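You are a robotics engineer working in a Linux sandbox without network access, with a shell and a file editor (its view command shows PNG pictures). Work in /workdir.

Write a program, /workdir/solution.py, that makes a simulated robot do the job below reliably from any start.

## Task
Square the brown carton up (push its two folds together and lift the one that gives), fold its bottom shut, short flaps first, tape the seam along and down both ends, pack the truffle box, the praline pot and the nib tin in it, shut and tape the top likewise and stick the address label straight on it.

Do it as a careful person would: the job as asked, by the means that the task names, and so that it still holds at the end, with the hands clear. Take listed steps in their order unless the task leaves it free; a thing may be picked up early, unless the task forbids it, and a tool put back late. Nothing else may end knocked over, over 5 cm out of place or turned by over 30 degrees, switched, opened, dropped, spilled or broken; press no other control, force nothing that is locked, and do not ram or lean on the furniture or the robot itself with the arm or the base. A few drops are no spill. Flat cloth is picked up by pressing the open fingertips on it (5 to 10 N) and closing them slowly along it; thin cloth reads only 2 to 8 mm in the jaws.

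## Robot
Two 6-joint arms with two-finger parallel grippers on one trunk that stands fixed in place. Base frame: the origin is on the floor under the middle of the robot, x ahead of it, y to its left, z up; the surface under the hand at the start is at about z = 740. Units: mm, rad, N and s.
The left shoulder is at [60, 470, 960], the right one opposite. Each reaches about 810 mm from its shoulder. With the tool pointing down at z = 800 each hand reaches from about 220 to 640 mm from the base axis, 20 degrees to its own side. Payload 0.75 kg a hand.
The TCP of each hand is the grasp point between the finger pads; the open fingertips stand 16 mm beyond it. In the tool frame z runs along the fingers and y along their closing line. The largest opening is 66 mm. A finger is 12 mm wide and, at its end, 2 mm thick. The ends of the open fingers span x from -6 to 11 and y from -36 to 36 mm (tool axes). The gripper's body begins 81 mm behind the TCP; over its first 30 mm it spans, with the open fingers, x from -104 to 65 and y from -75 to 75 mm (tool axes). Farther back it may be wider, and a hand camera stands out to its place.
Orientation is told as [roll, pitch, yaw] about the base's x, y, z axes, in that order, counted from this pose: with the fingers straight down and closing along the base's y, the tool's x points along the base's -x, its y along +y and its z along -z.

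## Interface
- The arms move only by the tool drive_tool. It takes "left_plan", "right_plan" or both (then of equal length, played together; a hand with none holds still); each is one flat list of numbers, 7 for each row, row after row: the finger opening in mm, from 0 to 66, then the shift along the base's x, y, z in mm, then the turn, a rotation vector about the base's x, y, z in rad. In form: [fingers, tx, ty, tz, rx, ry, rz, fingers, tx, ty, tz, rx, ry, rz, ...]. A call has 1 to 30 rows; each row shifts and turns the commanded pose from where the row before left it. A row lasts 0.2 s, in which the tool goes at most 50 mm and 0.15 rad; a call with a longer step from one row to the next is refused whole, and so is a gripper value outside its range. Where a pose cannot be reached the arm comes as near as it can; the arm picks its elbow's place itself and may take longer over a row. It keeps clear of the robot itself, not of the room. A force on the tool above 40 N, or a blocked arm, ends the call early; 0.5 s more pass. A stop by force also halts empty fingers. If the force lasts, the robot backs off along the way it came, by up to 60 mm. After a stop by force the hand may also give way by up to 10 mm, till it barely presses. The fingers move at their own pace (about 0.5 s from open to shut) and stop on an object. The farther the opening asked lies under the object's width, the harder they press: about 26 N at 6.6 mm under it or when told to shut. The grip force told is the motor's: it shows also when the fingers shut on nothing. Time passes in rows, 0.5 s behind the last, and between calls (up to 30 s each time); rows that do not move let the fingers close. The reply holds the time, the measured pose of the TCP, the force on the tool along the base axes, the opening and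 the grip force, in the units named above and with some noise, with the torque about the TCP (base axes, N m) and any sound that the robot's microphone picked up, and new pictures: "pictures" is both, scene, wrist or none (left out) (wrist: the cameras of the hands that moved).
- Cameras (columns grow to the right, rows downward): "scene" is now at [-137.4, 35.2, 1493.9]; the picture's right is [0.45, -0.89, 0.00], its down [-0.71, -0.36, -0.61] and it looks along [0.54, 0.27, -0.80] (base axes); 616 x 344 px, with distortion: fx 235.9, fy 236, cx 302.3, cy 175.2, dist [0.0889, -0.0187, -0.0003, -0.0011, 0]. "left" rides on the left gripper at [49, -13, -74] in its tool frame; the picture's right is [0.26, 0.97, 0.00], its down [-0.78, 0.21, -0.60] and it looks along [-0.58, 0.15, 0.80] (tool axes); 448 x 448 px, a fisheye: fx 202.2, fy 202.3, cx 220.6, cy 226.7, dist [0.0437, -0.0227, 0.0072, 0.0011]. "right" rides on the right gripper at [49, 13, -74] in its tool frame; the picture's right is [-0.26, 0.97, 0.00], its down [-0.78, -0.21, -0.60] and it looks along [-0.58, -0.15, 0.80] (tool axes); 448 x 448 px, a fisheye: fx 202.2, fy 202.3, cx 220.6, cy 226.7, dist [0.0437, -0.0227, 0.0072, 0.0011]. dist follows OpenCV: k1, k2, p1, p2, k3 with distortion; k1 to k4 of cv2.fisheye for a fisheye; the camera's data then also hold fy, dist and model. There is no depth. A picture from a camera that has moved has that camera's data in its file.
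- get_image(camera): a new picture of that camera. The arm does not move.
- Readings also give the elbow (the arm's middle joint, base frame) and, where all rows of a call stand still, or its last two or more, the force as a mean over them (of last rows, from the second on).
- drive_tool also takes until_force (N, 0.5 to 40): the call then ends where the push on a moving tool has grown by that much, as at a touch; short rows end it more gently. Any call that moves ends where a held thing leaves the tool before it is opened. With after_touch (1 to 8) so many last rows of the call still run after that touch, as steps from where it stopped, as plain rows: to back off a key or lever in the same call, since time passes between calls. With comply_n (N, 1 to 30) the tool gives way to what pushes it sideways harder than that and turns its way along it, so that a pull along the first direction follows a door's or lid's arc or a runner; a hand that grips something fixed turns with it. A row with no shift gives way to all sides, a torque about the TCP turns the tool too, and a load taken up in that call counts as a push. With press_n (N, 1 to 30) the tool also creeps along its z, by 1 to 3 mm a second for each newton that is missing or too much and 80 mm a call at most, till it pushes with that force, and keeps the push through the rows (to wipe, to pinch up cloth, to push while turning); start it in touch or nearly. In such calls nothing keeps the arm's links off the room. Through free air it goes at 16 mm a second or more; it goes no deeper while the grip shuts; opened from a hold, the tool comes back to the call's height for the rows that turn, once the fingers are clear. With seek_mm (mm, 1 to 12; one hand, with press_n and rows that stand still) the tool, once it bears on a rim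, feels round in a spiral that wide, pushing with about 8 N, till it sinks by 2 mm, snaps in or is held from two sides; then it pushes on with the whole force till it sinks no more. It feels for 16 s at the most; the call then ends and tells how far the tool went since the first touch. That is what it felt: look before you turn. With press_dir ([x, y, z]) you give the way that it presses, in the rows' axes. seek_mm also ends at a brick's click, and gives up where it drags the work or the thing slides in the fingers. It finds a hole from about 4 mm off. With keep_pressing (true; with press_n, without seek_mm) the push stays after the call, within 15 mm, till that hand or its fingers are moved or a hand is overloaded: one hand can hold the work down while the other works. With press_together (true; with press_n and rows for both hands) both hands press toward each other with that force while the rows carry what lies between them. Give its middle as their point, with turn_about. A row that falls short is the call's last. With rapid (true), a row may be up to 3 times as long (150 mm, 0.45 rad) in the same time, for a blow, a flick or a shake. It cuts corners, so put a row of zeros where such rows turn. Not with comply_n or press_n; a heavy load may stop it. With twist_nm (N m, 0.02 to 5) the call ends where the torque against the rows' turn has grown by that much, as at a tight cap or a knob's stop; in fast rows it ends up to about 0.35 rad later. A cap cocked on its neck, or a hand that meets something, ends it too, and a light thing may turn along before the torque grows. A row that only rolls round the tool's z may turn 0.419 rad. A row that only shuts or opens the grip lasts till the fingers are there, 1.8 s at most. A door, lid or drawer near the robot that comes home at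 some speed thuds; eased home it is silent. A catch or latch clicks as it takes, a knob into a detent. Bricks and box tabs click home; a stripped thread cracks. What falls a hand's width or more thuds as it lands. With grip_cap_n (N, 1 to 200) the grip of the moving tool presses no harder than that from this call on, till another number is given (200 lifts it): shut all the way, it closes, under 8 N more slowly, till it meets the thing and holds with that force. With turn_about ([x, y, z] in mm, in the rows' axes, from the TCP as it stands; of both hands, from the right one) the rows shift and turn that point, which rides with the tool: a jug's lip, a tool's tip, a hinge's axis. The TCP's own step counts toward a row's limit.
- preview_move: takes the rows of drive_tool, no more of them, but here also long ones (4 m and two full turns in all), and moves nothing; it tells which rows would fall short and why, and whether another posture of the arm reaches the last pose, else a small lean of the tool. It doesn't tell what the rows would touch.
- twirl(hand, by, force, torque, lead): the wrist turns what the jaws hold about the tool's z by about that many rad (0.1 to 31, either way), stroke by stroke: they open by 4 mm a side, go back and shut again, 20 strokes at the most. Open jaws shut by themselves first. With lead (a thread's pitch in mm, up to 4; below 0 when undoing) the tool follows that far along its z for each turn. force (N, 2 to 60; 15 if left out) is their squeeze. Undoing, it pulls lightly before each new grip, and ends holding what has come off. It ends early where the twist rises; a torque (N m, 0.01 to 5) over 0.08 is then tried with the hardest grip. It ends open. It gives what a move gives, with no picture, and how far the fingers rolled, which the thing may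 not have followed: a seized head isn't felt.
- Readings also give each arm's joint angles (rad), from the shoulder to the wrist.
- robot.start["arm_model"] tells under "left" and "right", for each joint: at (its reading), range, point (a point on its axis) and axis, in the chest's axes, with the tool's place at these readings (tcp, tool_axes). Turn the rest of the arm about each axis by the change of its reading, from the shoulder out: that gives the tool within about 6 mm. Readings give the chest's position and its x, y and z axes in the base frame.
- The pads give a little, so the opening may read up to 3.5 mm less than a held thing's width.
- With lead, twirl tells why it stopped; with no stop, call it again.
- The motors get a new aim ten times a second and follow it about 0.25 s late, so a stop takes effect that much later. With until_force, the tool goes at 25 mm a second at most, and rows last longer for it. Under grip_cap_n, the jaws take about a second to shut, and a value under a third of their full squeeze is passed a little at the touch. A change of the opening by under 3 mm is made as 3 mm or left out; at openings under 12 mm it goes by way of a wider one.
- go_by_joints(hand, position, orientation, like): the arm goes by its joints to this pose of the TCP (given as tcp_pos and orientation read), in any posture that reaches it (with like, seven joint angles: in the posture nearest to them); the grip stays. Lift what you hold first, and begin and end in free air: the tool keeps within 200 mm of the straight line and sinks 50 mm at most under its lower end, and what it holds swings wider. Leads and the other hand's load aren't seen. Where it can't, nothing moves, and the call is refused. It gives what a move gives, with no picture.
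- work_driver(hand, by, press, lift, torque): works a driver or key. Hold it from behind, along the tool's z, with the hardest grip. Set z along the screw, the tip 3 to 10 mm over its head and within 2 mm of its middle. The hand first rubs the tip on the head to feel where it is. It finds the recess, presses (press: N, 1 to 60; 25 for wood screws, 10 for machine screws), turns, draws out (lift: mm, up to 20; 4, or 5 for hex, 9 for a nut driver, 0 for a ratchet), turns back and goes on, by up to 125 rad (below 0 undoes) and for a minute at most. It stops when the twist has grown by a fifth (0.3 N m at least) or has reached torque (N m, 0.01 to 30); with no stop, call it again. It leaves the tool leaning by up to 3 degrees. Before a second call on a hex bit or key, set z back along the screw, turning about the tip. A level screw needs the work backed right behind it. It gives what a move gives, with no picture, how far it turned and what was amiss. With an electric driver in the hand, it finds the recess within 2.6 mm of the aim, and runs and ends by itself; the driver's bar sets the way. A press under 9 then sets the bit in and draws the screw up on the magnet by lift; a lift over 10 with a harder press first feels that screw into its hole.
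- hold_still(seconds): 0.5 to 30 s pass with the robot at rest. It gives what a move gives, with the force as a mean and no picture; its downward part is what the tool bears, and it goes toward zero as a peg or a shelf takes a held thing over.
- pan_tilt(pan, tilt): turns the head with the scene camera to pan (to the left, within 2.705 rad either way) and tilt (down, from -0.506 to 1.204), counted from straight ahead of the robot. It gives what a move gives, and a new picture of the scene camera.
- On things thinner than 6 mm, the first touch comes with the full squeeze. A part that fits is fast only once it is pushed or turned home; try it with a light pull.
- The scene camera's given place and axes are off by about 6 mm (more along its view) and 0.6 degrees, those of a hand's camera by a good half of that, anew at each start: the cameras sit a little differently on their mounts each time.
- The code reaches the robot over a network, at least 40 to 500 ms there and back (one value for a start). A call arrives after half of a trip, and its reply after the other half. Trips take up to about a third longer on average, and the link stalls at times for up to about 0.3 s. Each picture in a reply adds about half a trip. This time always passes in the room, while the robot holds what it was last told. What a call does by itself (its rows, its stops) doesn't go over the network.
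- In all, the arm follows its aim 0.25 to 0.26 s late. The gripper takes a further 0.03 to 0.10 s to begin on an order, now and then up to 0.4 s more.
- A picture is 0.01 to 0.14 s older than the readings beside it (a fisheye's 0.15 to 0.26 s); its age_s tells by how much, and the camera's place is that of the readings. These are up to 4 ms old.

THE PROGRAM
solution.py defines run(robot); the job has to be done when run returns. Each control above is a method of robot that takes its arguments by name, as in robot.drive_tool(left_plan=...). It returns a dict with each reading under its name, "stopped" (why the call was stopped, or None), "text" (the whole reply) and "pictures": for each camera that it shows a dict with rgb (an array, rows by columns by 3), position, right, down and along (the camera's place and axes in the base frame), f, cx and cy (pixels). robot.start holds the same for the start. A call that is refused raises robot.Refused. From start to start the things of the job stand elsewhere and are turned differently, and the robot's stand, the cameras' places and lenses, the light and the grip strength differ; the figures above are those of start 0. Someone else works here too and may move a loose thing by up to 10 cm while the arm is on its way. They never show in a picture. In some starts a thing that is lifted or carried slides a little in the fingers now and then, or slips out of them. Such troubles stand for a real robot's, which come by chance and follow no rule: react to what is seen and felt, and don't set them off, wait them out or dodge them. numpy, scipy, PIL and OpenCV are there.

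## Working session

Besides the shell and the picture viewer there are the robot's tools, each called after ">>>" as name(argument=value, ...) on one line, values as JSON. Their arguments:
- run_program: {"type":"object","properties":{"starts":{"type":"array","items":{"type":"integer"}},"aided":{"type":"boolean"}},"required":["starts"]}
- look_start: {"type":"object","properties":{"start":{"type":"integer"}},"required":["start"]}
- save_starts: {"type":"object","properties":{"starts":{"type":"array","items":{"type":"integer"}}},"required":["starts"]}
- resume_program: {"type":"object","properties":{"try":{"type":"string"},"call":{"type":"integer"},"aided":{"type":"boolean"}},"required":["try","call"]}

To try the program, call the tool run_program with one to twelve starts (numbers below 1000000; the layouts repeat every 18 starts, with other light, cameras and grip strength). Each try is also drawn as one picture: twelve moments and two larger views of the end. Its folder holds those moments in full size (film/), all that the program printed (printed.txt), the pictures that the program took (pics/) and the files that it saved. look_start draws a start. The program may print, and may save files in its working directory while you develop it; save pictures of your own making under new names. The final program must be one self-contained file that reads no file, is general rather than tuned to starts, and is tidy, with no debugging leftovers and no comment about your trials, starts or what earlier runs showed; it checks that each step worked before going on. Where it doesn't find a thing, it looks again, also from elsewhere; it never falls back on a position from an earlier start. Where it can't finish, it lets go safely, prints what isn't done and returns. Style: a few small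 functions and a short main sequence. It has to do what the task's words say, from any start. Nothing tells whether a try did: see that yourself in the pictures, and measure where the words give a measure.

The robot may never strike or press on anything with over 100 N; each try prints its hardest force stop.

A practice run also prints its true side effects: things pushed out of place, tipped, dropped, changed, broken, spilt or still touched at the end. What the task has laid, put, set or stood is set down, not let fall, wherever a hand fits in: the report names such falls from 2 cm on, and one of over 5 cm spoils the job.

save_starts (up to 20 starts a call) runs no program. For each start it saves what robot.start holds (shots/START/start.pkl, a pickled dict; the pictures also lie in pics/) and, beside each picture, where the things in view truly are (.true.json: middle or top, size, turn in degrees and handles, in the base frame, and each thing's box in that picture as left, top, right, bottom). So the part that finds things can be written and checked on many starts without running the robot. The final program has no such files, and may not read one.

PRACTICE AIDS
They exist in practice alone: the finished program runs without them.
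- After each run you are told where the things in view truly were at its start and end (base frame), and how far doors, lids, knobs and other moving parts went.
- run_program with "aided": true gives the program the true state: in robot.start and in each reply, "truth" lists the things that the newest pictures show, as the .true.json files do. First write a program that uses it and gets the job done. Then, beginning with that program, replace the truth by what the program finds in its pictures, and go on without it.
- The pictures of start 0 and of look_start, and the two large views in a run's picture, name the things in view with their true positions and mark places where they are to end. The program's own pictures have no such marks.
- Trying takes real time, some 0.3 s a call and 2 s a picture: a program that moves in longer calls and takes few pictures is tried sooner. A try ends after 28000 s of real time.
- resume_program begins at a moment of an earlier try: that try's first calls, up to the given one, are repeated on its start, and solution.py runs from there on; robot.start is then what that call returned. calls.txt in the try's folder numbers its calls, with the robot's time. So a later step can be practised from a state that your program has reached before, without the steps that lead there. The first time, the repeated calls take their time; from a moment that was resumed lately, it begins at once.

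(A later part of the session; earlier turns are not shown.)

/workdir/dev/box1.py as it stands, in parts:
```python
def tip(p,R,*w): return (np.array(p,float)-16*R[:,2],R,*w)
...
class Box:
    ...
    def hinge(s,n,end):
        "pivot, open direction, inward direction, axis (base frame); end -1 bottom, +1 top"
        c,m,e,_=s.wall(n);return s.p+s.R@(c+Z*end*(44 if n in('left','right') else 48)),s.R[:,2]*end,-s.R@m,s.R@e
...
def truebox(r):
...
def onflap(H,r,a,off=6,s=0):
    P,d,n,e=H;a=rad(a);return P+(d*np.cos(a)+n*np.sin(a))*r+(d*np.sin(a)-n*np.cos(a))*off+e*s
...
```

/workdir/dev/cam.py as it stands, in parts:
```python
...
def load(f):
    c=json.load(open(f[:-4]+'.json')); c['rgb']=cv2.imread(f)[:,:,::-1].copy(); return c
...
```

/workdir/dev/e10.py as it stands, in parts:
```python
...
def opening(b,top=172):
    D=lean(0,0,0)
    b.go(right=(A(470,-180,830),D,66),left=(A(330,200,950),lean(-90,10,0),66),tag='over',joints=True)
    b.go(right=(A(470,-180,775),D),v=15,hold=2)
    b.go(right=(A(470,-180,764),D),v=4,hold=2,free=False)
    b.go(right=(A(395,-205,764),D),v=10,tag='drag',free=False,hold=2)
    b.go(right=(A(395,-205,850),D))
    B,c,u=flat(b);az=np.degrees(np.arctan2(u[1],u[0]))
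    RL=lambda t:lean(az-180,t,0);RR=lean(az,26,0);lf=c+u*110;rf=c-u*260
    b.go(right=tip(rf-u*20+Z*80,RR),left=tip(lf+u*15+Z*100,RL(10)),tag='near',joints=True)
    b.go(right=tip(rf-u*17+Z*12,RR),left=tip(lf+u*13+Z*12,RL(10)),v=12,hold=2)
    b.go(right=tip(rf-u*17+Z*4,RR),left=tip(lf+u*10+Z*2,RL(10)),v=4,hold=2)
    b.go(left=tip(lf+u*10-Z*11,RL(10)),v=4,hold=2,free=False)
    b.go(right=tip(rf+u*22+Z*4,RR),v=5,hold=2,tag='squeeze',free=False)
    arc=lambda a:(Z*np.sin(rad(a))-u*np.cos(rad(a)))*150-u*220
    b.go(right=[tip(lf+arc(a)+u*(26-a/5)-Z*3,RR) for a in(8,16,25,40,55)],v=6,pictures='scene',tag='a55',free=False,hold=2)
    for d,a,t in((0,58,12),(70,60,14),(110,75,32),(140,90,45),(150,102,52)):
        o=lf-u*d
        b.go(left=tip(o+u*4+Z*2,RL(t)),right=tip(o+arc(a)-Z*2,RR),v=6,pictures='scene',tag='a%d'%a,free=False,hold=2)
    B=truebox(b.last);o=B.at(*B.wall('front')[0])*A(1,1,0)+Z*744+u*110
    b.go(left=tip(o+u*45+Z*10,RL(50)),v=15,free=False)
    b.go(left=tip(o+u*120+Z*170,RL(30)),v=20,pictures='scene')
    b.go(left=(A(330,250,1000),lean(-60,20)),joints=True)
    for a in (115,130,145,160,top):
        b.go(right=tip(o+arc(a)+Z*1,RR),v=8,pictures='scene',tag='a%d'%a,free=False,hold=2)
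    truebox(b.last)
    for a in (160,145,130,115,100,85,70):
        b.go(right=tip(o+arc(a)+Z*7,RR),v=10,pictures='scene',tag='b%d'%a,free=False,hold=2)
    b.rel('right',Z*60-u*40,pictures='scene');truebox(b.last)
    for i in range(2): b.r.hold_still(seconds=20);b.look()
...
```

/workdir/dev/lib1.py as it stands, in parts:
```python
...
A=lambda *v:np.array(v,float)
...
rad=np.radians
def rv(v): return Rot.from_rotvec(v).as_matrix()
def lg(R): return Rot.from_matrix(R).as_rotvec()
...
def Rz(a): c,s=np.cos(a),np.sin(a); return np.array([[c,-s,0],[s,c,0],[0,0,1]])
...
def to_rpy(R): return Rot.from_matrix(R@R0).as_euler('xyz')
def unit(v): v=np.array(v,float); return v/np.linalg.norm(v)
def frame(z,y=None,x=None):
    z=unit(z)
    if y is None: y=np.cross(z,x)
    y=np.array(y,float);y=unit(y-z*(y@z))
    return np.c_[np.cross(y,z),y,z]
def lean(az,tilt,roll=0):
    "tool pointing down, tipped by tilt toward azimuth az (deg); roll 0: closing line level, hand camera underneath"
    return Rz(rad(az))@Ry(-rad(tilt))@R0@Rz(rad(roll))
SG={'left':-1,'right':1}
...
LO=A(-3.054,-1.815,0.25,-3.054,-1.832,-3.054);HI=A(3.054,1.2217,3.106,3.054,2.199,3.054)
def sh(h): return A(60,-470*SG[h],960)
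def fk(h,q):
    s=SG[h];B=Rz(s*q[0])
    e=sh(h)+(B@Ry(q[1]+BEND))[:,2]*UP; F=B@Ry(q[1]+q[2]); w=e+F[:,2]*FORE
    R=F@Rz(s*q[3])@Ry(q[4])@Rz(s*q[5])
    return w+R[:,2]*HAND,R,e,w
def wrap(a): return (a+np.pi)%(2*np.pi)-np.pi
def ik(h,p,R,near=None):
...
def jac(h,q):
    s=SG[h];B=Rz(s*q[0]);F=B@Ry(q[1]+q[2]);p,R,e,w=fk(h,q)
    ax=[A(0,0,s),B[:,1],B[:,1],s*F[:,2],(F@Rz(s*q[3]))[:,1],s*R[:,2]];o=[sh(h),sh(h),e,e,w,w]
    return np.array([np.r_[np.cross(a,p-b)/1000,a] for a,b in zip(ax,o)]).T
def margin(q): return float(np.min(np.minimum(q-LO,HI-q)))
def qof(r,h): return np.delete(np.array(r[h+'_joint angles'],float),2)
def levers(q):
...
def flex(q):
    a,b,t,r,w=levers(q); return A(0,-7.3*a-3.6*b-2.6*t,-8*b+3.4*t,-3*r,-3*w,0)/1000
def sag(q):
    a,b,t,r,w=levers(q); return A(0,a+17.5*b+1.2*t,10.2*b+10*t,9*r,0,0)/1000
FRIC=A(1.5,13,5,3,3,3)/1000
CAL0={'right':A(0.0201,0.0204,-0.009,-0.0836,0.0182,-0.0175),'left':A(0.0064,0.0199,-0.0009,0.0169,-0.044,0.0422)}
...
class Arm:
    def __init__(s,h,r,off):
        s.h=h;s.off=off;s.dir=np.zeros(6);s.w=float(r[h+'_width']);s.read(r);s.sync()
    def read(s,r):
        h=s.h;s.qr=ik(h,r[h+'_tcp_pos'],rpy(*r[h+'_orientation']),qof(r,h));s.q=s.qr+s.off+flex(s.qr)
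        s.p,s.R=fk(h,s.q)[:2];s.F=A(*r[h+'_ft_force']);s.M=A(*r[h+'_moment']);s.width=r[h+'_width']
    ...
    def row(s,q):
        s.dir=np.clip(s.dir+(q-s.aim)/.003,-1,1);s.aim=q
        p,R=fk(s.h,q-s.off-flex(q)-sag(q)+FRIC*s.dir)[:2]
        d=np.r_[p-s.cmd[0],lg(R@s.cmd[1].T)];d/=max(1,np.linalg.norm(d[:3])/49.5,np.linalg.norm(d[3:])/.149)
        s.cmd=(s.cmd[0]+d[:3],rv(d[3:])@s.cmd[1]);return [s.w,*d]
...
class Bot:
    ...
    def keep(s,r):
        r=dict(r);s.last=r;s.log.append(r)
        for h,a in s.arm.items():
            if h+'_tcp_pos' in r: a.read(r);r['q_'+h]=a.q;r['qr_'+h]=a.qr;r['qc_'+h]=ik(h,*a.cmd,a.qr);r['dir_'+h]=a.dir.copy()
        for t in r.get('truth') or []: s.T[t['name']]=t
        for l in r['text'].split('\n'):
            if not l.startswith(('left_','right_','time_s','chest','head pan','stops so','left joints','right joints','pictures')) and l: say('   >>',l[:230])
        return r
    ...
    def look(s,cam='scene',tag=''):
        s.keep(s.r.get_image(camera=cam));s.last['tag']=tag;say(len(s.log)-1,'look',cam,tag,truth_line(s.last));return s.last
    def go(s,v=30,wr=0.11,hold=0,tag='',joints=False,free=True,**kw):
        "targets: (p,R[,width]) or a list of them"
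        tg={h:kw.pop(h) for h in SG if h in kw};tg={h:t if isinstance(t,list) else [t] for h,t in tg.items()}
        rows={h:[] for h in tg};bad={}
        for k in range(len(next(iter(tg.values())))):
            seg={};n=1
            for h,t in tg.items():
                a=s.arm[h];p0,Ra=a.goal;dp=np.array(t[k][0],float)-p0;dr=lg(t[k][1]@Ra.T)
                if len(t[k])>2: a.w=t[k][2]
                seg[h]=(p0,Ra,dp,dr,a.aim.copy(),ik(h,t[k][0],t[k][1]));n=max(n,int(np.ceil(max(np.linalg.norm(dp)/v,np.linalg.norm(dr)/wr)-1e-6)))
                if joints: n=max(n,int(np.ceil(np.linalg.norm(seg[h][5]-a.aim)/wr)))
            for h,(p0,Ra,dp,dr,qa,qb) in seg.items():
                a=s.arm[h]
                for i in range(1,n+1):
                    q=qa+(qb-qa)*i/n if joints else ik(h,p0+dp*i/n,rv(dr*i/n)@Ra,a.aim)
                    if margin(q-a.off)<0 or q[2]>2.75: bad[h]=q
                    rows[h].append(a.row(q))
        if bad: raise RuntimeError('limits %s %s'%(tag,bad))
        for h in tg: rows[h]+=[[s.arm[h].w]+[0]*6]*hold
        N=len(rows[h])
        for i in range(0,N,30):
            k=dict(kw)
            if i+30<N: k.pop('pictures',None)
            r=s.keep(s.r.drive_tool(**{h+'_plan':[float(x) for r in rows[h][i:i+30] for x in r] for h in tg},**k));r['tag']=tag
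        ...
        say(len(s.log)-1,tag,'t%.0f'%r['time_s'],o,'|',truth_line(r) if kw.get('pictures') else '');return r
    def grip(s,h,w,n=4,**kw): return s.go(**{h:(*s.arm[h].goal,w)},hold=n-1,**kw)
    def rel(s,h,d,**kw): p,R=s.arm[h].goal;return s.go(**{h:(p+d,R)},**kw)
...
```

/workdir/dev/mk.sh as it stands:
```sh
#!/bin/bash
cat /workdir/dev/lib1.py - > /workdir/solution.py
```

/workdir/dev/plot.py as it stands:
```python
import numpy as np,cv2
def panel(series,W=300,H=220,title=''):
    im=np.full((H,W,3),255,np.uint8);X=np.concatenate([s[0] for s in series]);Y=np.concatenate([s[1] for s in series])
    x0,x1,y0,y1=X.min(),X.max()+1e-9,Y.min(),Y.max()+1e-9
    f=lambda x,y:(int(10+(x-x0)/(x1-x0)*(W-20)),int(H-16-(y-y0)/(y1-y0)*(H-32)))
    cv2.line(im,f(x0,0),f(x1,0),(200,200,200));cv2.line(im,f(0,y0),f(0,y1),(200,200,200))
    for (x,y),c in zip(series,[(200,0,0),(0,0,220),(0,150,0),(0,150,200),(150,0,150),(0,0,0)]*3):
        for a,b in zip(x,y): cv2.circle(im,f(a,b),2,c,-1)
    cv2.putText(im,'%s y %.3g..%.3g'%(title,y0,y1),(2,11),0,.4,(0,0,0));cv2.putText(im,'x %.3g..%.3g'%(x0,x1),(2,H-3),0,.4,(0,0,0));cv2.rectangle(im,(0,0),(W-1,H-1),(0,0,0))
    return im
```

```bash
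cd /workdir; cut -c1-150 runs/022_start0/log.txt
```

```text
1  t4  R [ 673 -302  851] e[ 2.2 -1.8 -1.9] 0.8d F[-2 -1  3] w29.9 | 
2  t6  R [ 670 -301  758] e[-0.4 -0.8 -2.6] 0.2d F[-8 -3  3] w29.9 | 
3  t8  R [ 674 -299  758] e[2.8 1.2 8.8] 1.0d F[-12  -4  11] w29.6 | 
4  t10  R [ 675 -298  758] e[ 3.9  1.9 13.9] 1.4d F[-14  -5  16] w29.4 | 
5  t11  R [ 677 -296  758] e[ 5.9  4.  18.6] 2.0d F[-16  -4  20] w30.4 | 
6  t12  R [ 682 -293  758] e[ 3.9  7.2 18.5] 1.8d F[-19  -5  19] w30.4 | 
7  t14  R [ 673 -296  758] e[ 9.4  4.3 19. ] 2.5d F[12  3  3] w29.9 | 
8  t16  R [ 679 -287  758] e[ 8.  -5.4 18.7] 1.8d F[-17  -7  20] w28.9 | 
9  t19  R [ 675 -290  758] e[ 4.2 27.7 18.8] 4.0d F[10  7  5] w29.1 | 
10  t21  R [ 676 -290  758] e[ 4.8  9.9 18.5] 2.2d F[-17  -4  19] w30.4 | 
11  t22  R [ 674 -291  758] e[ 3.7  8.9 12.1] 2.0d F[5 2 2] w29.6 | 
12  t24  R [ 668 -295  759] e[-3.   5.1 -4.1] 0.4d F[ 7  3 -6] w29.9 | 
13  t26  R [ 669 -296  851] e[-1.8  4.  -2. ] 0.8d F[ 1  1 -4] w29.9 | 
14  t31  R [ 637 -359  855] e[ 0.1 -0.7  1.7] 0.4d F[-5  0  0] w29.9 | 
15  t33  R [ 638 -358  764] e[1.1 0.5 3.3] 0.4d F[-6  0  6] w29.9 | 
16  t35  R [ 642 -355  758] e[5.1 3.3 9. ] 1.4d F[-3  0 10] w30.2 | 
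17  t36  R [ 642 -356  758] e[ 5.2  3.  13.5] 1.6d F[-11   0  17] w30.9 | 
18  t38  R [ 643 -356  757] e[ 5.6  2.7 18.3] 1.9d F[-16  -2  22] w31.7 | 
19  t39  R [ 648 -357  757] e[ 3.8  1.2 18.2] 1.6d F[-19  -3  24] w32.0 | 
20  t41  R [ 641 -358  758] e[11.6  1.  19.1] 2.6d F[13  1  5] w28.9 | 
21  t43  R [ 645 -358  757] e[  7.7 -17.3  18.3] 2.4d F[-24  -8  26] w32.5 | 
22  t46  R [ 644 -357  758] e[ 6.9 19.2 18.5] 1.7d F[-5  3 18] w30.4 | 
23  t48  R [ 644 -358  758] e[ 7.6  1.  18.5] 1.8d F[-11  -4  21] w32.0 | 
24  t49  R [ 643 -357  758] e[ 6.6  1.5 11.9] 1.3d F[ 8 -1  5] w29.9 | 
25  t51  R [ 636 -359  758] e[-0.7  0.1 -5.2] 0.5d F[ 8  1 -4] w29.9 | 
26  t52  R [ 635 -358  847] e[-1.7  0.9 -6.3] 0.4d F[ 2  0 -4] w29.9 | 
28  t60  R [ 303 -361  861] e[ 2.5 -1.4  5.4] 0.6d F[ 5  2 -2] w29.9 | 
29  t62  R [ 297 -361  761] e[-2.7 -0.8 -2.6] 0.8d F[2 0 3] w29.9 | 
30  t64  R [ 298 -360  754] e[-2.4 -0.4  2.3] 0.6d F[-6 -3 26] w28.3 | 
   >> stopped in row 3 (right hand): the force on the tool passed its limit at 56 N (the readings are from after the stop); the commanded pose is now 
31  t65  R [ 297 -360  755] e[-3.2 -0.5  7.7] 0.5d F[-3 -2  8] w29.4 | 
   >> stopped in row 3 (right hand): the force on the tool passed its limit at 54 N (the readings are from after the stop); the commanded pose is now 
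32  t66  R [ 297 -360  755] e[-2.8 -0.5 12.7] 0.6d F[-2 -1  9] w29.1 | 
   >> stopped in row 4 (right hand): the force on the tool passed its limit at 52 N (the readings are from after the stop); the commanded pose is now 
33  t67  R [ 297 -361  755] e[-9.5 -0.6 12.6] 1.3d F[-3 -3  9] w28.9 | 
   >> stopped in row 4 (right hand): the force on the tool passed its limit at 71 N (the readings are from after the stop); the commanded pose is now 
34  t68  R [ 297 -361  755] e[ 3.9 -0.8 12.5] 1.1d F[-4 -2  1] w29.9 | 
   >> stopped in row 4 (right hand): the force on the tool passed its limit at 49 N (the readings are from after the stop); the commanded pose is now 
35  t70  R [ 298 -360  755] e[ -1.7 -18.3  12.7] 0.8d F[-2 -2  6] w29.1 | 
   >> stopped in row 6 (right hand): the force on the tool passed its limit at 56 N (the readings are from after the stop); the commanded pose is now 
36  t72  R [ 298 -361  754] e[-1.7 16.8 12.1] 3.3d F[-4  0  7] w29.9 | 
   >> stopped in row 3 (right hand): the force on the tool passed its limit at 54 N (the readings are from after the stop); the commanded pose is now 
37  t73  R [ 299 -361  755] e[-1.5 -0.8 12.5] 3.1d F[-1 -1  8] w29.1 | 
   >> stopped in row 4 (right hand): the force on the tool passed its limit at 40 N (the readings are from after the stop); the commanded pose is now 
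38  t74  R [ 298 -361  755] e[-1.9 -0.5  5.5] 1.4d F[-2 -2  8] w29.4 | 
39  t76  R [ 305 -357  769] e[5.  3.3 2.8] 1.2d F[ 0  0 -6] w30.2 | 
40  t77  R [ 305 -359  861] e[4.6 1.  4.9] 1.7d F[ 0  0 -4] w30.2 | 
Traceback (most recent call last):
  File "solution.py", line 138, in run
    try: main(b)
         ~~~~^^^
  File "solution.py", line 171, in main
    b.go(right=tip(p+Z*100,R,30),joints=True)
    ~~~~^^^^^^^^^^^^^^^^^^^^^^^^^^^^^^^^^^^^^
  File "solution.py", line 118, in go
    if bad: raise RuntimeError('limits %s %s'%(tag,bad))
            ^^^^^^^^^^^^^^^^^^^^^^^^^^^^^^^^^^^^^^^^^^^^
RuntimeError: limits  {'right': array([ 0.01,  1.3 ,  0.21,  0.7 ,  1.73, -0.09])}
```

```bash
cd /workdir; cat > /tmp/k.py <<'E'
import sys; sys.path.insert(0,'/workdir/dev')
from lib1 import *
from plot import panel
L=pickle.load(open('/workdir/runs/022_start0/log.pkl','rb'))[1:];h='right'
L=[r for r in L if not r['stopped']]
Q=np.array([r['qr_right'] for r in L]);QC=np.array([r['qc_right'] for r in L]);S=np.array([sag(q) for q in Q])
TAU=np.array([jac(h,q).T@np.r_[r[h+'_ft_force'],r[h+'_moment']] for q,r in zip(Q,L)])
E=Q-QC-S;P=[]
for j in range(6):
    c=np.polyfit(E[:,j],TAU[:,j],1);print(j,c,(TAU[:,j]-np.polyval(c,E[:,j])).std(),TAU[:,j].std())
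    P.append(panel([(E[:,j]*1000,TAU[:,j])],W=300))
cv2.imwrite('/tmp/m.png',np.vstack([np.hstack(P[:3]),np.hstack(P[3:])]))
E
python3 /tmp/k.py
```

```text
0 [46.96  0.01] 0.642490603273331 0.9140463448118837
1 [154.21  -1.93] 2.246286131877886 4.253345583362814
2 [43.26 -1.02] 1.6696340889381203 1.860996100303717
3 [20.18  0.16] 0.45803103420267977 0.5521925371858895
4 [52.12  0.36] 1.4736323462122878 1.5999205664631806
5 [0.32 0.03] 0.08439454160276129 0.08531098051330498
```

View /tmp/m.png

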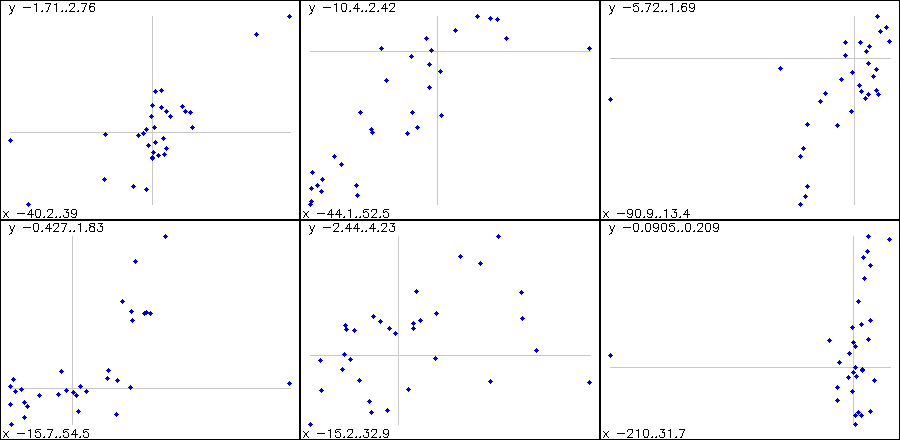

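```bash
cd /workdir
python3 - <<'E'
s=open('dev/lib1.py').read()
s=s.replace("FRIC=A(1.5","K=A(43,265,227,12,37,10)\nFRIC=A(1.5")
s=s.replace("s.h=h;s.off=off;","s.h=h;s.off=off;s.push=np.zeros(3);")
s=s.replace("""        s.dir=np.clip(s.dir+(q-s.aim)/.003,-1,1);s.aim=q
        p,R=fk(s.h,q-s.off-flex(q)-sag(q)+FRIC*s.dir)[:2]""","""        s.dir=np.clip(s.dir+(q-s.aim)/.003,-1,1);s.aim=q
        p,R=fk(s.h,q-s.off-flex(q)-sag(q)+FRIC*s.dir+jac(s.h,q)[:3].T@s.push/K)[:2]""")
open('dev/lib1.py','w').write(s)
s=open('dev/e10.py').read()
s=s[:s.index("    for a in (115,130,145,160,top):")]+"""    b.go(right=[tip(o+arc(a)+Z*0,RR) for a in (115,125,135,139)],v=8,pictures='scene',tag='a135',free=False,hold=2)
    b.go(right=[tip(o+arc(a)+Z*5,RR) for a in (130,115,100,85,75)],v=8,tag='back',free=False)
    b.rel('right',Z*40-u*40,pictures='scene',v=15);truebox(b.last)
"""
open('dev/open1.py','w').write(s)
E
cat > dev/tumble1.py <<'E'
def place(p,R,pt,*w): return (np.array(p,float)-R@pt,R,*w)
def extent(B,size): return abs(B.R[2])@size
def tumble(b,B,sg,psi0,to,size=A(114,79,124),beta=40,up=15,f=4,size2=None):
    "turn by sg*90 deg about the long axis (sg=+1: the near side goes up)"
    a=unit(B.R[:,0]*A(1,1,0));a*=np.sign(a[1]);c=B.p.copy();fw=np.cross(a,Z);be=rad(beta)
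    def pose(h,c,t,gap,az=0):
        W=Rz(az)@rv(a*sg*t);n=a*SG[h];d=-Z*np.cos(rad(psi0))+fw*np.sin(rad(psi0))
        R=W@frame(n*np.cos(be)+d*np.sin(be),x=-n)
        return place(c+W@(-n*(114+gap)+Z*up),R,A(-4,0,16),66)
    both=lambda *k:{h:pose(h,*k) for h in SG}
    b.go(**both(c+Z*130,0,40),joints=True,tag='over')
    b.go(**both(c,0,20),v=20,hold=2,tag='beside')
    b.go(**both(c,0,6),v=6,hold=2)
    b.go(**both(c,0,0),v=3,hold=2,free=False)
    for k in(.5,1):
        for h in SG: b.arm[h].push=a*SG[h]*f*k
        b.go(**both(c,0,0),hold=2,free=False,pictures='scene' if k==1 else 'none',tag='squeeze')
    az=np.arctan2(a[0],a[1]);to=A(*to,0)
    def mid(t,lift):
        k=t/(np.pi/2);p=c*(1-k)+to*k;p[2]=740+abs((rv(a*sg*t)@B.R)[2])@size+lift;return p,t,0,az*k
    def path(ts,lift): P=[both(*mid(rad(t),lift)) for t in ts];return {h:[p[h] for p in P] for h in SG}
    b.go(**path([0],20),v=6,hold=2,free=False,pictures='scene',tag='lift');truebox(b.last)
    b.go(**path([15,30,45],20),v=10,wr=.07,hold=2,free=False,pictures='scene',tag='45');truebox(b.last)
    b.go(**path([60,75,90],20),v=10,wr=.07,hold=2,free=False,pictures='scene',tag='90');truebox(b.last)
    b.go(**path([90],0),v=4,hold=2,free=False,pictures='scene',tag='down');truebox(b.last)
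    for h in SG: b.arm[h].push=np.zeros(3)
    p,t,_,z=mid(np.pi/2,0)
    b.go(**both(p,t,25,z),v=6,free=False)
    b.go(**both(p+Z*130,t,45,z),v=20,pictures='scene',tag='off');return truebox(b.last)
E
cat > dev/e12.py <<'E'
def main(b):
    b.r.pan_tilt(pan=-0.2,tilt=0.95)
    opening(b)
    B=truebox(b.look())
    B=tumble(b,B,1,50,(400,-170))
E
cat dev/box1.py dev/open1.py dev/tumble1.py dev/e12.py | dev/mk.sh
cat > dev/dry.py <<'E'
# dry run of solution.py against an ideal robot: checks joint limits and reach.  usage: dry.py [run idx] ; env V=1 verbose
import sys,pickle,os,glob,numpy as np
os.chdir('/tmp');sys.path.insert(0,'/workdir')
import solution as S
class Fake:
    def __init__(s):
        s.start=pickle.load(open(sorted(glob.glob('/workdir/runs/'+(sys.argv[1] if len(sys.argv)>1 else '012')+'*'))[-1]+'/log.pkl','rb'))[int(sys.argv[2]) if len(sys.argv)>2 else 0];s.cur=dict(s.start);s.cur['stopped']=None;s.cur['text']=''
    def __getattr__(s,n): return lambda **k:dict(s.cur)
    def drive_tool(s,**k):
        for h in('left','right'):
            a=s.b.arm[h];q=a.aim-a.off-S.flex(a.aim);p,R=S.fk(h,q)[:2]
            if np.linalg.norm(S.fk(h,q)[3]-S.sh(h))>600: print('REACH',h,p.round())
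            s.cur[h+'_tcp_pos']=p;s.cur[h+'_orientation']=S.to_rpy(R);s.cur[h+'_joint angles']=np.insert(q,2,0)
        return dict(s.cur)
f=Fake();f.b=S.Bot(f);S.LOG=sys.stdout if os.environ.get('V') else open(os.devnull,'w')
S.inhand=lambda *b:None
if os.environ.get('X'): b=f.b;exec(os.environ['X'],dict(vars(S),b=b))
else: S.main(f.b)
print('ok')
E
X="tumble(b,Box(A(410,-190,819),np.c_[Y,Z,X],np.pi/2),1,50,(400,-170))" V=1 python3 dev/dry.py 021 33 | grep -v box | cut -c1-150
```

```text
2 over t75  L [404 -21 969] e[-0.  0. -0.] 0.0d F[0 0 1] w66.0 R [ 404 -359  969] e[-0.1  0.  -0. ] 0.0d F[ 0 -1 -3] w66.0 | Traceback (most recent call last):
  File "/workdir/dev/dry.py", line 17, in <module>
    if os.environ.get('X'): b=f.b;exec(os.environ['X'],dict(vars(S),b=b))
                                  ~~~~^^^^^^^^^^^^^^^^^^^^^^^^^^^^^^^^^^^
  File "<string>", line 1, in <module>
  File "/workdir/solution.py", line 209, in tumble
    b.go(**both(c,0,20),v=20,hold=2,tag='beside')
    ~~~~^^^^^^^^^^^^^^^^^^^^^^^^^^^^^^^^^^^^^^^^^
  File "/workdir/solution.py", line 119, in go
    if bad: raise RuntimeError('limits %s %s'%(tag,bad))
            ^^^^^^^^^^^^^^^^^^^^^^^^^^^^^^^^^^^^^^^^^^^^
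RuntimeError: limits beside {'left': array([0.97, 0.71, 1.73, 3.08, 0.44, 2.19])}
```

```bash
cd /workdir; python3 - <<'E'
s=open('dev/lib1.py').read()
s=s.replace("def qof(r,h)","""def follow(h,q,poses):
    Q=[q];p0,Ra=fk(h,q)[:2]
    for t in poses:
        dp,dr=t[0]-p0,lg(t[1]@Ra.T);n=1+int(max(np.linalg.norm(dp)/25,np.linalg.norm(dr)/.12))
        for i in range(1,n+1): Q.append(ik(h,p0+dp*i/n,rv(dr*i/n)@Ra,Q[-1]))
        p0,Ra=t[:2]
    return np.array(Q)
def branch(h,poses,now):
    q=ik(h,*poses[0][:2]);alt=A(*q[:3],wrap(q[3]+np.pi),-q[4],wrap(q[5]+np.pi))
    return max((q,alt),key=lambda q:min(.15,np.minimum(follow(h,q,poses)-LO,HI-follow(h,q,poses))[:,3:].min())-.005*abs(q-now).sum())
def qof(r,h)""")
s=s.replace("joints=False,free=True,**kw):","joints=False,free=True,then=None,**kw):")
s=s.replace("ik(h,t[k][0],t[k][1]));n=","branch(h,t[k:]+(then or {}).get(h,[]),a.aim) if joints else 0);n=")
s=s.replace("if margin(q-a.off)<0 or q[2]>2.75: bad[h]=q","if margin(q-a.off)<0 or q[2]>2.8: bad[h]=q")
open('dev/lib1.py','w').write(s)
s=open('dev/tumble1.py').read()
s=s.replace("""    b.go(**both(c+Z*130,0,40),joints=True,tag='over')
""","""    az=np.arctan2(a[0],a[1]);to=A(*to,0)
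    def mid(t,lift):
        k=t/(np.pi/2);p=c*(1-k)+to*k;p[2]=740+abs((rv(a*sg*t)@B.R)[2])@size+lift;return p,t,0,az*k
    def path(ts,lift): P=[both(*mid(rad(t),lift)) for t in ts];return {h:[p[h] for p in P] for h in SG}
    b.go(**both(c+Z*130,0,40),joints=True,tag='over',then=path(range(0,91,15),20))
""")
i=s.index("    az=np.arctan2(a[0],a[1]);to",s.index("squeeze"));j=s.index("    b.go(**path([0],20)")
s=s[:i]+s[j:]
open('dev/tumble1.py','w').write(s)
s=open('dev/dry.py').read()
s=s.replace("        return dict(s.cur)\nf=","        if os.environ.get('Q'): print('      q',s.b.L.aim,s.b.R.aim)\n        return dict(s.cur)\nf=")
open('dev/dry.py','w').write(s)
E
cat dev/box1.py dev/open1.py dev/tumble1.py dev/e12.py | dev/mk.sh
X="tumble(b,Box(A(410,-190,819),np.c_[Y,Z,X],np.pi/2),1,50,(400,-170))" Q=1 python3 dev/dry.py 021 33 | grep -v box | cut -c1-150
```

```text
      q [ 0.94  0.38  1.77 -0.33 -0.16 -0.7 ] [-0.17 -0.07  2.43 -1.62 -1.   -0.11]
      q [ 0.94  0.38  1.77 -0.33 -0.16 -0.7 ] [-0.17 -0.07  2.43 -1.62 -1.   -0.11]
      q [ 0.97  0.71  1.73 -0.07 -0.44 -0.95] [-0.09  0.41  2.49 -1.21 -1.04 -0.74]
      q [ 0.99  0.73  1.68 -0.03 -0.41 -0.98] [-0.03  0.41  2.49 -1.15 -1.03 -0.75]
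      q [ 0.99  0.74  1.65 -0.01 -0.4  -0.99] [-0.01  0.41  2.49 -1.12 -1.03 -0.76]
      q [ 0.99  0.74  1.65 -0.01 -0.4  -0.99] [-0.01  0.41  2.49 -1.12 -1.03 -0.76]
      q [ 0.99  0.74  1.65 -0.01 -0.4  -0.99] [-0.01  0.41  2.49 -1.12 -1.03 -0.76]
      q [ 0.99  0.69  1.66 -0.01 -0.35 -0.99] [-0.01  0.32  2.5  -1.17 -0.99 -0.68]
      q [ 0.82  0.64  1.33 -2.21 -0.65  1.73] [ 0.02  0.19  2.08 -2.09 -1.08  0.92]
      q [ 0.68  0.98  0.89 -2.03 -1.27  2.22] [ 0.04  0.57  1.7  -2.24 -1.55  1.59]
      q [ 0.68  1.01  0.9  -2.02 -1.25  2.18] [ 0.04  0.61  1.7  -2.24 -1.52  1.56]
      q [ 0.65  0.95  1.03 -2.01 -1.25  2.1 ] [-0.02  0.61  1.7  -2.28 -1.55  1.53]
      q [ 0.62  0.73  0.99 -2.07 -1.39  2.33] [-0.06  0.38  1.59 -2.28 -1.8   1.76]
ok
```

>>> run_program(starts=[0], aided=true)

```text
start 0: the program ran to its end; ended at 91 s after 37 calls; force stops 0; side effects: none; picture: runs/023_start0/film.png
truly, at the start (base frame, mm): truffle box middle [578.0, 88.0, 757.0], turned 3.0 degrees; brown carton inside top [438.0, -55.0, 818.0], turned -90.0 degrees; praline pot middle [405.0, 134.0, 773.0], turned 6.0 degrees; nib tin middle [380.0, 346.0, 776.0], turned 5.0 degrees; address label middle [615.0, 200.0, 815.0], turned -90.0 degrees; brown carton left bottom flap middle [398.0, -20.0, 748.0], turned to 0.0 degrees (shut 90.0, open 0.0); brown carton front bottom flap middle [394.0, -55.0, 742.0], turned to 0.0 degrees (shut 90.0, open 0.0); brown carton back bottom flap middle [394.0, -205.0, 751.0], turned to 0.0 degrees (shut 90.0, open 0.0); brown carton left wall middle [480.0, -20.0, 748.0], turned to 2.0 degrees (shut 90.0, open 0.0); brown carton back wall middle [480.0, -205.0, 751.0], turned to 178.0 degrees (shut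 90.0, open 0.0); brown carton left top flap middle [562.0, -20.0, 748.0], turned to 0.0 degrees (shut 90.0, open 0.0); brown carton front top flap middle [566.0, -55.0, 742.0], turned to 0.0 degrees (shut 90.0, open 0.0)
truly, at the end (base frame, mm): brown carton middle [390.0, -88.0, 742.0], turned -89.0 degrees; truffle box middle [578.0, 88.0, 757.0], turned 3.0 degrees; brown carton inside top [348.0, -89.0, 818.0], turned -89.0 degrees; praline pot middle [405.0, 134.0, 773.0], turned 6.0 degrees; nib tin middle [380.0, 346.0, 776.0], turned 5.0 degrees; address label middle [615.0, 200.0, 815.0], turned -90.0 degrees; brown carton left wall middle [389.0, -26.0, 801.0], turned to 48.7 degrees (shut 90.0, open 0.0); brown carton back wall middle [393.0, -186.0, 858.0], turned to 131.3 degrees (shut 90.0, open 0.0); brown carton left top flap middle [471.0, -24.0, 801.0], turned to 0.0 degrees (shut 90.0, open 0.0); brown carton back top flap middle [479.0, -184.0, 858.0], turned to 0.1 degrees (shut 90.0, open 0.0); brown carton right wall middle [394.0, -249.0, 799.0], turned to 48.7 degrees (shut 90.0, open 0.0); brown carton right top flap middle [477.0, -246.0, 799.0], turned to 0.0 degrees (shut 90.0, open 0.0); brown carton left bottom flap middle [306.0, -28.0, 801.0], turned to -0.0 degrees (shut 90.0, open 0.0); brown carton back bottom flap middle [306.0, -189.0, 858.0], turned to 0.1 degrees (shut 90.0, open 0.0); brown carton right bottom flap middle [312.0, -250.0, 799.0], turned to 0.1 degrees (shut 90.0, open 0.0); red tape gun middle [504.0, -466.0, 769.0], turned 10.0 degrees
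truly, parts that move: brown carton left bottom flap turns from 90 (shut) to 0 (open) degrees: 0 at the start, 0 to 0 on the way, -0 at the end; brown carton front bottom flap turns from 90 (shut) to 0 (open) degrees: 0 at the start, 0 to 0.5 on the way, 0.4 at the end; brown carton back bottom flap turns from 90 (shut) to 0 (open) degrees: 0 at the start, 0 to 0.1 on the way, 0.1 at the end; brown carton left wall turns from 90 (shut) to 0 (open) degrees: 2 at the start, 2 to 135 on the way, 48.7 at the end; brown carton back wall turns from 90 (shut) to 0 (open) degrees: 178 at the start, 45 to 178 on the way, 131.3 at the end; brown carton left top flap turns from 90 (shut) to 0 (open) degrees: 0 at the start, 0 to 0 on the way, 0 at the end; brown carton front top flap turns from 90 (shut) to 0 (open) degrees: 0 at the start, 0 to 1 on the way, 0.9 at the end; brown carton back top flap turns from 90 (shut) to 0 (open) degrees: 0 at the start, 0 to 0.1 on the way, 0.1 at the end
```

```bash
cd /workdir; cut -c1-210 runs/023_start0/log.txt | tail -34; S=260 N=4 python3 dev/show.py - scene 23 28 29 30 31 32 34 35
```

```text
13 a58 t35  L [417  45 755] e[ 3.3  6.3 -6.9] 0.8d F[ 8 -7 -6] w66.0 R [ 417 -277  888] e[ 6.4 -2.5  4.2] 1.3d F[ 6  1 -3] w66.0 | lw=53 ltf=0 lbf=0 bw=127 rbf=-0 btf=0 ftf=0 fbf=0 bbf=0
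14 a60 t38  L [418 -24 758] e[ 4.9  6.7 -3.5] 0.8d F[-8 12  1] w66.0 R [ 416 -343  892] e[ 5.6 -2.8  5.6] 1.2d F[ 5 -2 -2] w66.0 | lw=56 ltf=0 lbf=0 bw=124 rbf=-0 ftf=0 btf=0 fbf=0 bbf=0
15 a75 t41  L [417 -61 757] e[ 4.6  4.9 -2.2] 0.6d F[ 5 -3 -3] w66.0 R [ 415 -348  905] e[ 4.7 -4.1  3.9] 1.0d F[ 0 -1 -3] w66.0 | lw=73 ltf=0 lbf=0 bw=107 rbf=-0 btf=0 ftf=0 bbf=0 fbf=0
16 a90 t43  L [416 -90 756] e[ 3.7  3.1 -1.3] 0.4d F[-1  3  2] w66.0 R [ 416 -340  912] e[ 5.6 -4.3  5.5] 1.1d F[ 1 -2 -4] w66.0 | lw=88 rw=88 ltf=0 lbf=0 bw=92 rbf=-0 btf=0 ftf=0 bbf=0 fbf=0
17 a102 t44  L [419 -98 756] e[ 6.7  3.5 -0.2] 0.6d F[1 3 3] w66.0 R [ 418 -319  908] e[ 8.  -4.4  5.4] 1.1d F[-4 -4  4] w66.0 | lw=101 ltf=0 lbf=0 bw=79 rbf=-0 btf=0 ftf=1 bbf=0 fbf=0
    box [ 406. -207.  821.] a [0.04 1.   0.03] c [ 1.   -0.04 -0.01] th 101 n10 e1.3
18  t46  L [406 -53 762] e[ 0.9 -1.1 -1.8] 0.3d F[ 8 -7 -6] w66.0 | 
19  t48  L [406  17 927] e[ 0.3 -1.8 -1. ] 0.3d F[ 0 -1 -5] w66.0 | bw=81 rbf=-0 btf=0 bbf=0 lw=99 lbf=0 ltf=0 ftf=1 fbf=0
20  t51  L [ 332  250 1010] e[ 1.7 -0.3  9.7] 1.1d F[ 6 -3  0] w66.0 | 
21 a135 t55  R [ 411 -224  863] e[ 6.6 -1.3  6.1] 1.0d F[-6 -4  6] w65.8 | rw=135 rtf=0 rbf=-0 bw=45 ftf=1 btf=0 fbf=0 bbf=0 lw=135 ltf=-0
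22 back t60  R [ 407 -375  913] e[4.  0.2 5.2] 1.0d F[2 1 1] w66.0 | 
23  t62  R [ 406 -415  954] e[3.4 0.3 5.9] 0.9d F[ 1  1 -4] w66.0 | rbf=-0 bw=101 btf=0 bbf=0 ftf=1 fbf=0 lw=79 ltf=-0 lbf=0
    box [ 398. -205.  818.] a [0.06 1.   0.  ] c [ 1.   -0.06  0.  ] th 79 n10 e1.5
   >> taken
24 look scene  rbf=-0 bw=101 btf=0 bbf=0 ftf=1 fbf=0 lw=79 ltf=-0 lbf=0
    box [ 398. -205.  818.] a [0.06 1.   0.  ] c [ 1.   -0.06  0.  ] th 79 n10 e1.5
   >> left hand out of reach, approached as far as the arm can: row 30 (row 30: the arm can't take that pose from this posture; short by 9.0 mm and 0.035 rad)
25 over t69  L [423   2 972] e[20.6 38.2  4.7] 9.8d F[-3  5  1] w66.0 R [ 432 -408  978] e[ 50.  -34.3  10.9] 15.3d F[ 6  0 -3] w66.0 | 
26 beside t72  L [402 -62 846] e[ 0.5 -5.3  8.5] 1.1d F[-3  6  3] w66.0 R [ 383 -356  841] e[-0.8 -2.7  3.7] 0.4d F[-2  0  4] w66.0 | 
27  t73  L [401 -70 839] e[0.8 0.3 2.2] 0.6d F[-4  7  3] w66.0 R [ 384 -340  838] e[-0.6 -0.9  0.7] 0.6d F[-2  0  3] w66.0 | 
28  t74  L [403 -74 837] e[ 3.2  2.  -0.4] 0.6d F[-4  9  4] w66.0 R [ 385 -335  837] e[-0.1 -1.5 -0.5] 0.4d F[-3 -2  1] w66.0 | 
29 squeeze t76  L [399 -78 836] e[-1.4 -2.  -0.7] 0.5d F[-5 10  3] w66.0 R [ 385 -333  837] e[0.2 0.1 0.1] 0.1d F[-1 -4  4] w66.0 | lw=83 rbf=0 lbf=0 ltf=-0 bw=97 bbf=0 fbf=0 btf=0 ftf=1
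30 squeeze t77  L [384 -90 839] e[-16.5 -13.4   1.6] 2.1d F[-4  7  2] w66.0 R [ 379 -324  837] e[-6.1  9.5 -0.6] 2.5d F[-2 -2  2] w66.0 | lw=62 rbf=0 lbf=0 ltf=-0 bbf=0 fbf=0 bw=118 ftf=1 btf=0
31 lift t79  L [384 -91 861] e[-16.6 -14.6   1.7] 2.8d F[ 4 -6 -6] w66.0 R [ 381 -322  862] e[-3.9 11.5  3.6] 3.0d F[ 3 -1 -5] w66.0 | rbf=0 lw=59 lbf=0 ltf=-0 bbf=0 bw=121 fbf=0 ftf=1 btf=0
    box [ 417. -197.  858.] a [-0.11  0.92 -0.37] c [0.99 0.12 0.  ] th 59 n10 e1.6
32 45 t82  L [394 -75 926] e[-19.2 -15.6   4.9] 1.7d F[-6  7  0] w66.0 R [ 406 -302  930] e[ 0.6 15.   8.5] 1.8d F[-5 -1  1] w66.0 | bw=110 lw=70 bbf=0 lbf=-0 rbf=0 btf=0 ltf=-0 fbf=0 ftf=1
    box [ 399. -151.  814.] a [ 0.01  1.   -0.  ] c [ 1.   -0.01  0.  ] th 70 n10 e1.5
33 90 t85  L [402 -58 895] e[-17.6 -16.6   5.8] 1.6d F[-8  6  1] w66.0 R [ 421 -281  898] e[ 1.3 17.5  8.1] 2.1d F[-6 -1  2] w65.8 | bw=130 lw=50 btf=0 ltf=-0 lbf=-0 bbf=0 rbf=0 ftf=1 fbf=0
    box [ 395. -153.  802.] a [-0.01  1.    0.  ] c [1.   0.01 0.  ] th 50 n10 e1.3
34 down t87  L [403 -59 878] e[-16.9 -17.4   8.4] 1.7d F[ 2 -1  2] w66.0 R [ 420 -282  877] e[ 0.4 17.3  7. ] 2.1d F[-5  0  3] w65.8 | bw=141 lw=39 btf=0 ltf=-0 lbf=-0 bbf=0 rbf=0 ftf=1 fbf=0
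    box [ 391. -145.  791.] a [-0.04  1.   -0.  ] c [1.   0.04 0.  ] th 39 n10 e1.2
35  t89  L [420 -18 868] e[ 0.5 -1.6 -2.1] 0.9d F[12 -9 -4] w66.0 R [ 421 -321  869] e[ 1.   2.4 -0.5] 0.6d F[ 3  1 -1] w66.0 | 
36 off t91  L [421   4 999] e[ 1.1  0.2 -1. ] 0.8d F[ 0 -1 -4] w66.0 R [ 421 -340 1004] e[1.4 4.1 4.1] 0.8d F[ 1  0 -4] w66.0 | lw=49 bw=131 ltf=0 btf=0 lbf=-0 bbf=0 rbf=0 ftf=1 fbf=0
    box [ 391. -137.  800.] a [-0.03  1.   -0.  ] c [ 1.    0.03 -0.  ] th 49 n10 e1.9
```

View /tmp/m.png

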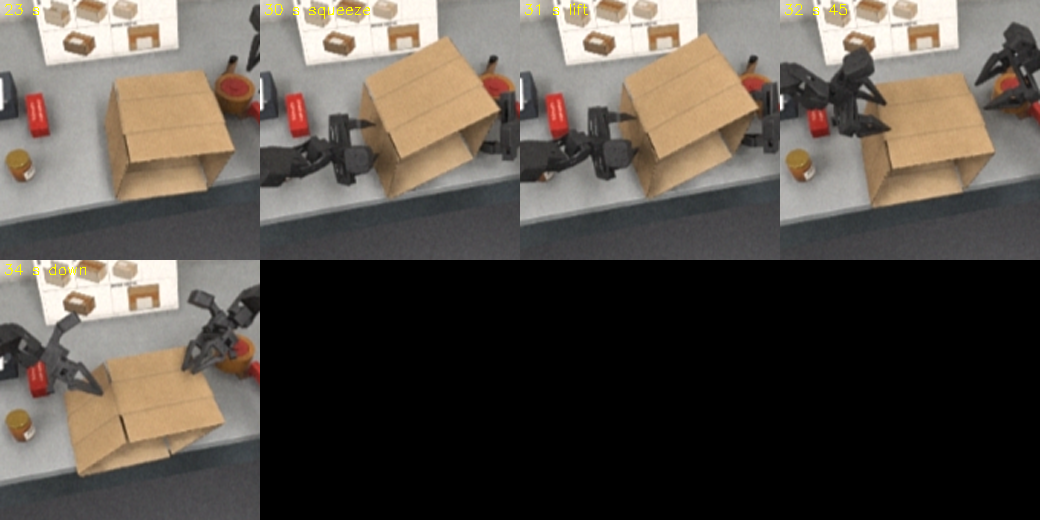

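```bash
cd /workdir
python3 - <<'E'
s=open('dev/lib1.py').read()
s=s.replace("    def grip(s,h,w","""    def jump(s,h,*poses,**kw):
        "to the first pose by the joints, in the posture that suits the others"
        a=s.arm[h];q=branch(h,poses,a.aim)
        if q[4]*a.aim[4]<0 or min(abs(q[4]),abs(a.aim[4]))<.2:
            qc=q-a.off-flex(q)-sag(q);p,R=fk(h,qc)[:2]
            s.keep(s.r.go_by_joints(hand=h,position=[*map(float,p)],orientation=[*map(float,to_rpy(R))],like=[*map(float,np.insert(qc,2,0))]))
            a.aim=q;a.cmd=(p,R);a.dir*=0
            return s.go(**{h:poses[0]},hold=1,**kw)
        return s.go(**{h:poses[0]},joints=True,then={h:list(poses)},**kw)
    def wait(s,t): s.keep(s.r.hold_still(seconds=t))
    def grip(s,h,w""")
open('dev/lib1.py','w').write(s)
s=open('dev/open1.py').read()
s=s.replace("tag='a135',free=False,hold=2)","tag='a135',free=False,hold=2);b.wait(8)")
open('dev/open1.py','w').write(s)
s=open('dev/dry.py').read()
s=s.replace("    def drive_tool","    def go_by_joints(s,**k): print('by joints',k['hand']);return dict(s.cur)\n    def drive_tool")
open('dev/dry.py','w').write(s)
E
cat > dev/stand1.py <<'E'
def stand(b,B,to=(400,-170),sy=1):
    P,d,n,e=B.hinge('back',-1);d=unit(d*A(1,1,0));e=np.cross(Z,-d)
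    D=frame(-d,y=sy*Z);pitch=lambda a:rv(e*rad(a))@D
    D2=frame(-Z,y=sy*X);g=P+d*5;end=A(to[0]+77,to[1],740+76+96+5)
    way=[(P+d*100+Z*110,pitch(30),60),(P+d*104+Z*24,pitch(14)),(P+d*50+Z*14,pitch(5)),(g,D),(g+Z*80,pitch(15)),(g+Z*150+X*30,pitch(50)),(end+Z*60,D2),(end,D2)]
    b.jump('right',*way,tag='over')
    b.go(right=way[1],v=20,hold=2)
    b.go(right=way[2:4],v=10,hold=2,pictures='both',tag='in')
    b.grip('right',0,pictures='both',free=False,tag='pinch');truebox(b.last)
    for k in(4,5,6): b.go(right=way[k],v=15,wr=.08,hold=2,pictures='scene',free=False,tag='up');truebox(b.last)
    b.go(right=(end+Z*15,D2),v=10,hold=2,pictures='scene');truebox(b.last)
    b.go(right=(end,D2),v=4,hold=2,pictures='scene',free=False,tag='down');truebox(b.last)
    b.grip('right',30,free=False)
    b.rel('right',Z*110,v=15,pictures='scene',tag='off');return truebox(b.last)
E
cat > dev/e12.py <<'E'
def main(b):
    b.r.pan_tilt(pan=-0.2,tilt=0.95)
    opening(b)
    B=truebox(b.look())
    B=stand(b,B,sy=-1)
E
cat dev/box1.py dev/open1.py dev/stand1.py dev/e12.py | dev/mk.sh
for sy in 1 -1; do X="stand(b,Box(A(400,-200,819),np.c_[Y,Z,X],np.pi/2),sy=$sy)" Q=1 python3 dev/dry.py 023 24 2>&1| grep -v box | cut -c1-150 | tail -12; done
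```

```text
Traceback (most recent call last):
  File "/workdir/dev/dry.py", line 17, in <module>
    f=Fake();f.b=S.Bot(f);S.LOG=sys.stdout if os.environ.get('V') else open(os.devnull,'w')
                 ~~~~~^^^
  File "/workdir/solution.py", line 99, in __init__
    s.arm={h:Arm(h,robot.start,cal[h]) for h in SG};s.L,s.R=s.arm['left'],s.arm['right'];s.n0=0
             ~~~^^^^^^^^^^^^^^^^^^^^^^
  File "/workdir/solution.py", line 75, in __init__
    s.h=h;s.off=off;s.push=np.zeros(3);s.dir=np.zeros(6);s.w=float(r[h+'_width']);s.read(r);s.sync()
                                                                   ~^^^^^^^^^^^^
KeyError: 'left_width'
Traceback (most recent call last):
  File "/workdir/dev/dry.py", line 17, in <module>
    f=Fake();f.b=S.Bot(f);S.LOG=sys.stdout if os.environ.get('V') else open(os.devnull,'w')
                 ~~~~~^^^
  File "/workdir/solution.py", line 99, in __init__
    s.arm={h:Arm(h,robot.start,cal[h]) for h in SG};s.L,s.R=s.arm['left'],s.arm['right'];s.n0=0
             ~~~^^^^^^^^^^^^^^^^^^^^^^
  File "/workdir/solution.py", line 75, in __init__
    s.h=h;s.off=off;s.push=np.zeros(3);s.dir=np.zeros(6);s.w=float(r[h+'_width']);s.read(r);s.sync()
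                                                                   ~^^^^^^^^^^^^
KeyError: 'left_width'
```

```bash
cd /workdir; for sy in 1 -1; do X="stand(b,Box(A(400,-200,819),np.c_[Y,Z,X],np.pi/2),sy=$sy)" Q=1 python3 dev/dry.py 023 23 2>&1| grep -v box | cut -c1-150 | tail -12; done
```

```text
      q [ 0.6  -0.23  2.04  0.17  1.01 -0.52] [ 0.96 -0.08  1.86  2.47 -1.02 -0.35]
Traceback (most recent call last):
  File "/workdir/dev/dry.py", line 19, in <module>
    if os.environ.get('X'): b=f.b;exec(os.environ['X'],dict(vars(S),b=b))
                                  ~~~~^^^^^^^^^^^^^^^^^^^^^^^^^^^^^^^^^^^
  File "<string>", line 1, in <module>
  File "/workdir/solution.py", line 227, in stand
  File "/workdir/solution.py", line 129, in go
    if bad: raise RuntimeError('limits %s %s'%(tag,bad))
            ^^^^^^^^^^^^^^^^^^^^^^^^^^^^^^^^^^^^^^^^^^^^
RuntimeError: limits up {'right': array([ 0.62,  0.58,  1.  ,  3.14, -1.56, -0.95])}
      q [ 0.6  -0.23  2.04  0.17  1.01 -0.52] [ 1.5  -0.14  2.27 -1.15  1.25  0.47]
      q [ 0.6  -0.23  2.04  0.17  1.01 -0.52] [ 1.59  0.25  2.41 -1.44  1.36  1.09]
      q [ 0.6  -0.23  2.04  0.17  1.01 -0.52] [ 1.26  0.54  2.34 -1.87  1.49  1.32]
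      q [ 0.6  -0.23  2.04  0.17  1.01 -0.52] [ 1.26  0.54  2.34 -1.87  1.49  1.32]
      q [ 0.6  -0.23  2.04  0.17  1.01 -0.52] [ 1.24  0.09  2.33 -1.64  1.16  0.82]
      q [ 0.6  -0.23  2.04  0.17  1.01 -0.52] [ 0.96 -0.08  1.86 -0.67  1.02 -0.35]
      q [ 0.6  -0.23  2.04  0.17  1.01 -0.52] [ 0.62  0.58  1.    0.    1.56 -0.95]
      q [ 0.6  -0.23  2.04  0.17  1.01 -0.52] [ 0.62  0.59  1.12  0.    1.42 -0.95]
      q [ 0.6  -0.23  2.04  0.17  1.01 -0.52] [ 0.62  0.6   1.16  0.    1.38 -0.95]
      q [ 0.6  -0.23  2.04  0.17  1.01 -0.52] [ 0.62  0.6   1.16  0.    1.38 -0.95]
      q [ 0.6  -0.23  2.04  0.17  1.01 -0.52] [ 0.62  0.6   0.79  0.    1.75 -0.95]
ok
```

```bash
cd /workdir; cat > dev/e12.py <<'E'
def main(b):
    b.r.pan_tilt(pan=-0.2,tilt=0.95)
    opening(b)
    B=truebox(b.look())
    B=stand(b,B,sy=-1)
    H=B.hinge('right',-1);R=lean(90,25,90)
    f=lambda r,a,off=9:tip(onflap(H,r,a,off),R,0)
    b.jump('right',tip(onflap(H,62,0,30)+Z*50,R,0))
    b.go(right=f(62,0,25),v=15,hold=2)
    for a in (15,30,50,70,90):
        b.go(right=f(62,a,8 if a<60 else 4),v=6,hold=2,pictures='scene',tag='f%d'%a,free=False);truebox(b.last)
    b.wait(5);b.look()
    b.go(right=[f(62,a,10) for a in (70,50,30,10)],v=10,hold=2,pictures='scene',tag='back');truebox(b.last)
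E
cat dev/box1.py dev/open1.py dev/stand1.py dev/e12.py | dev/mk.sh
```

```text
(no output)
```

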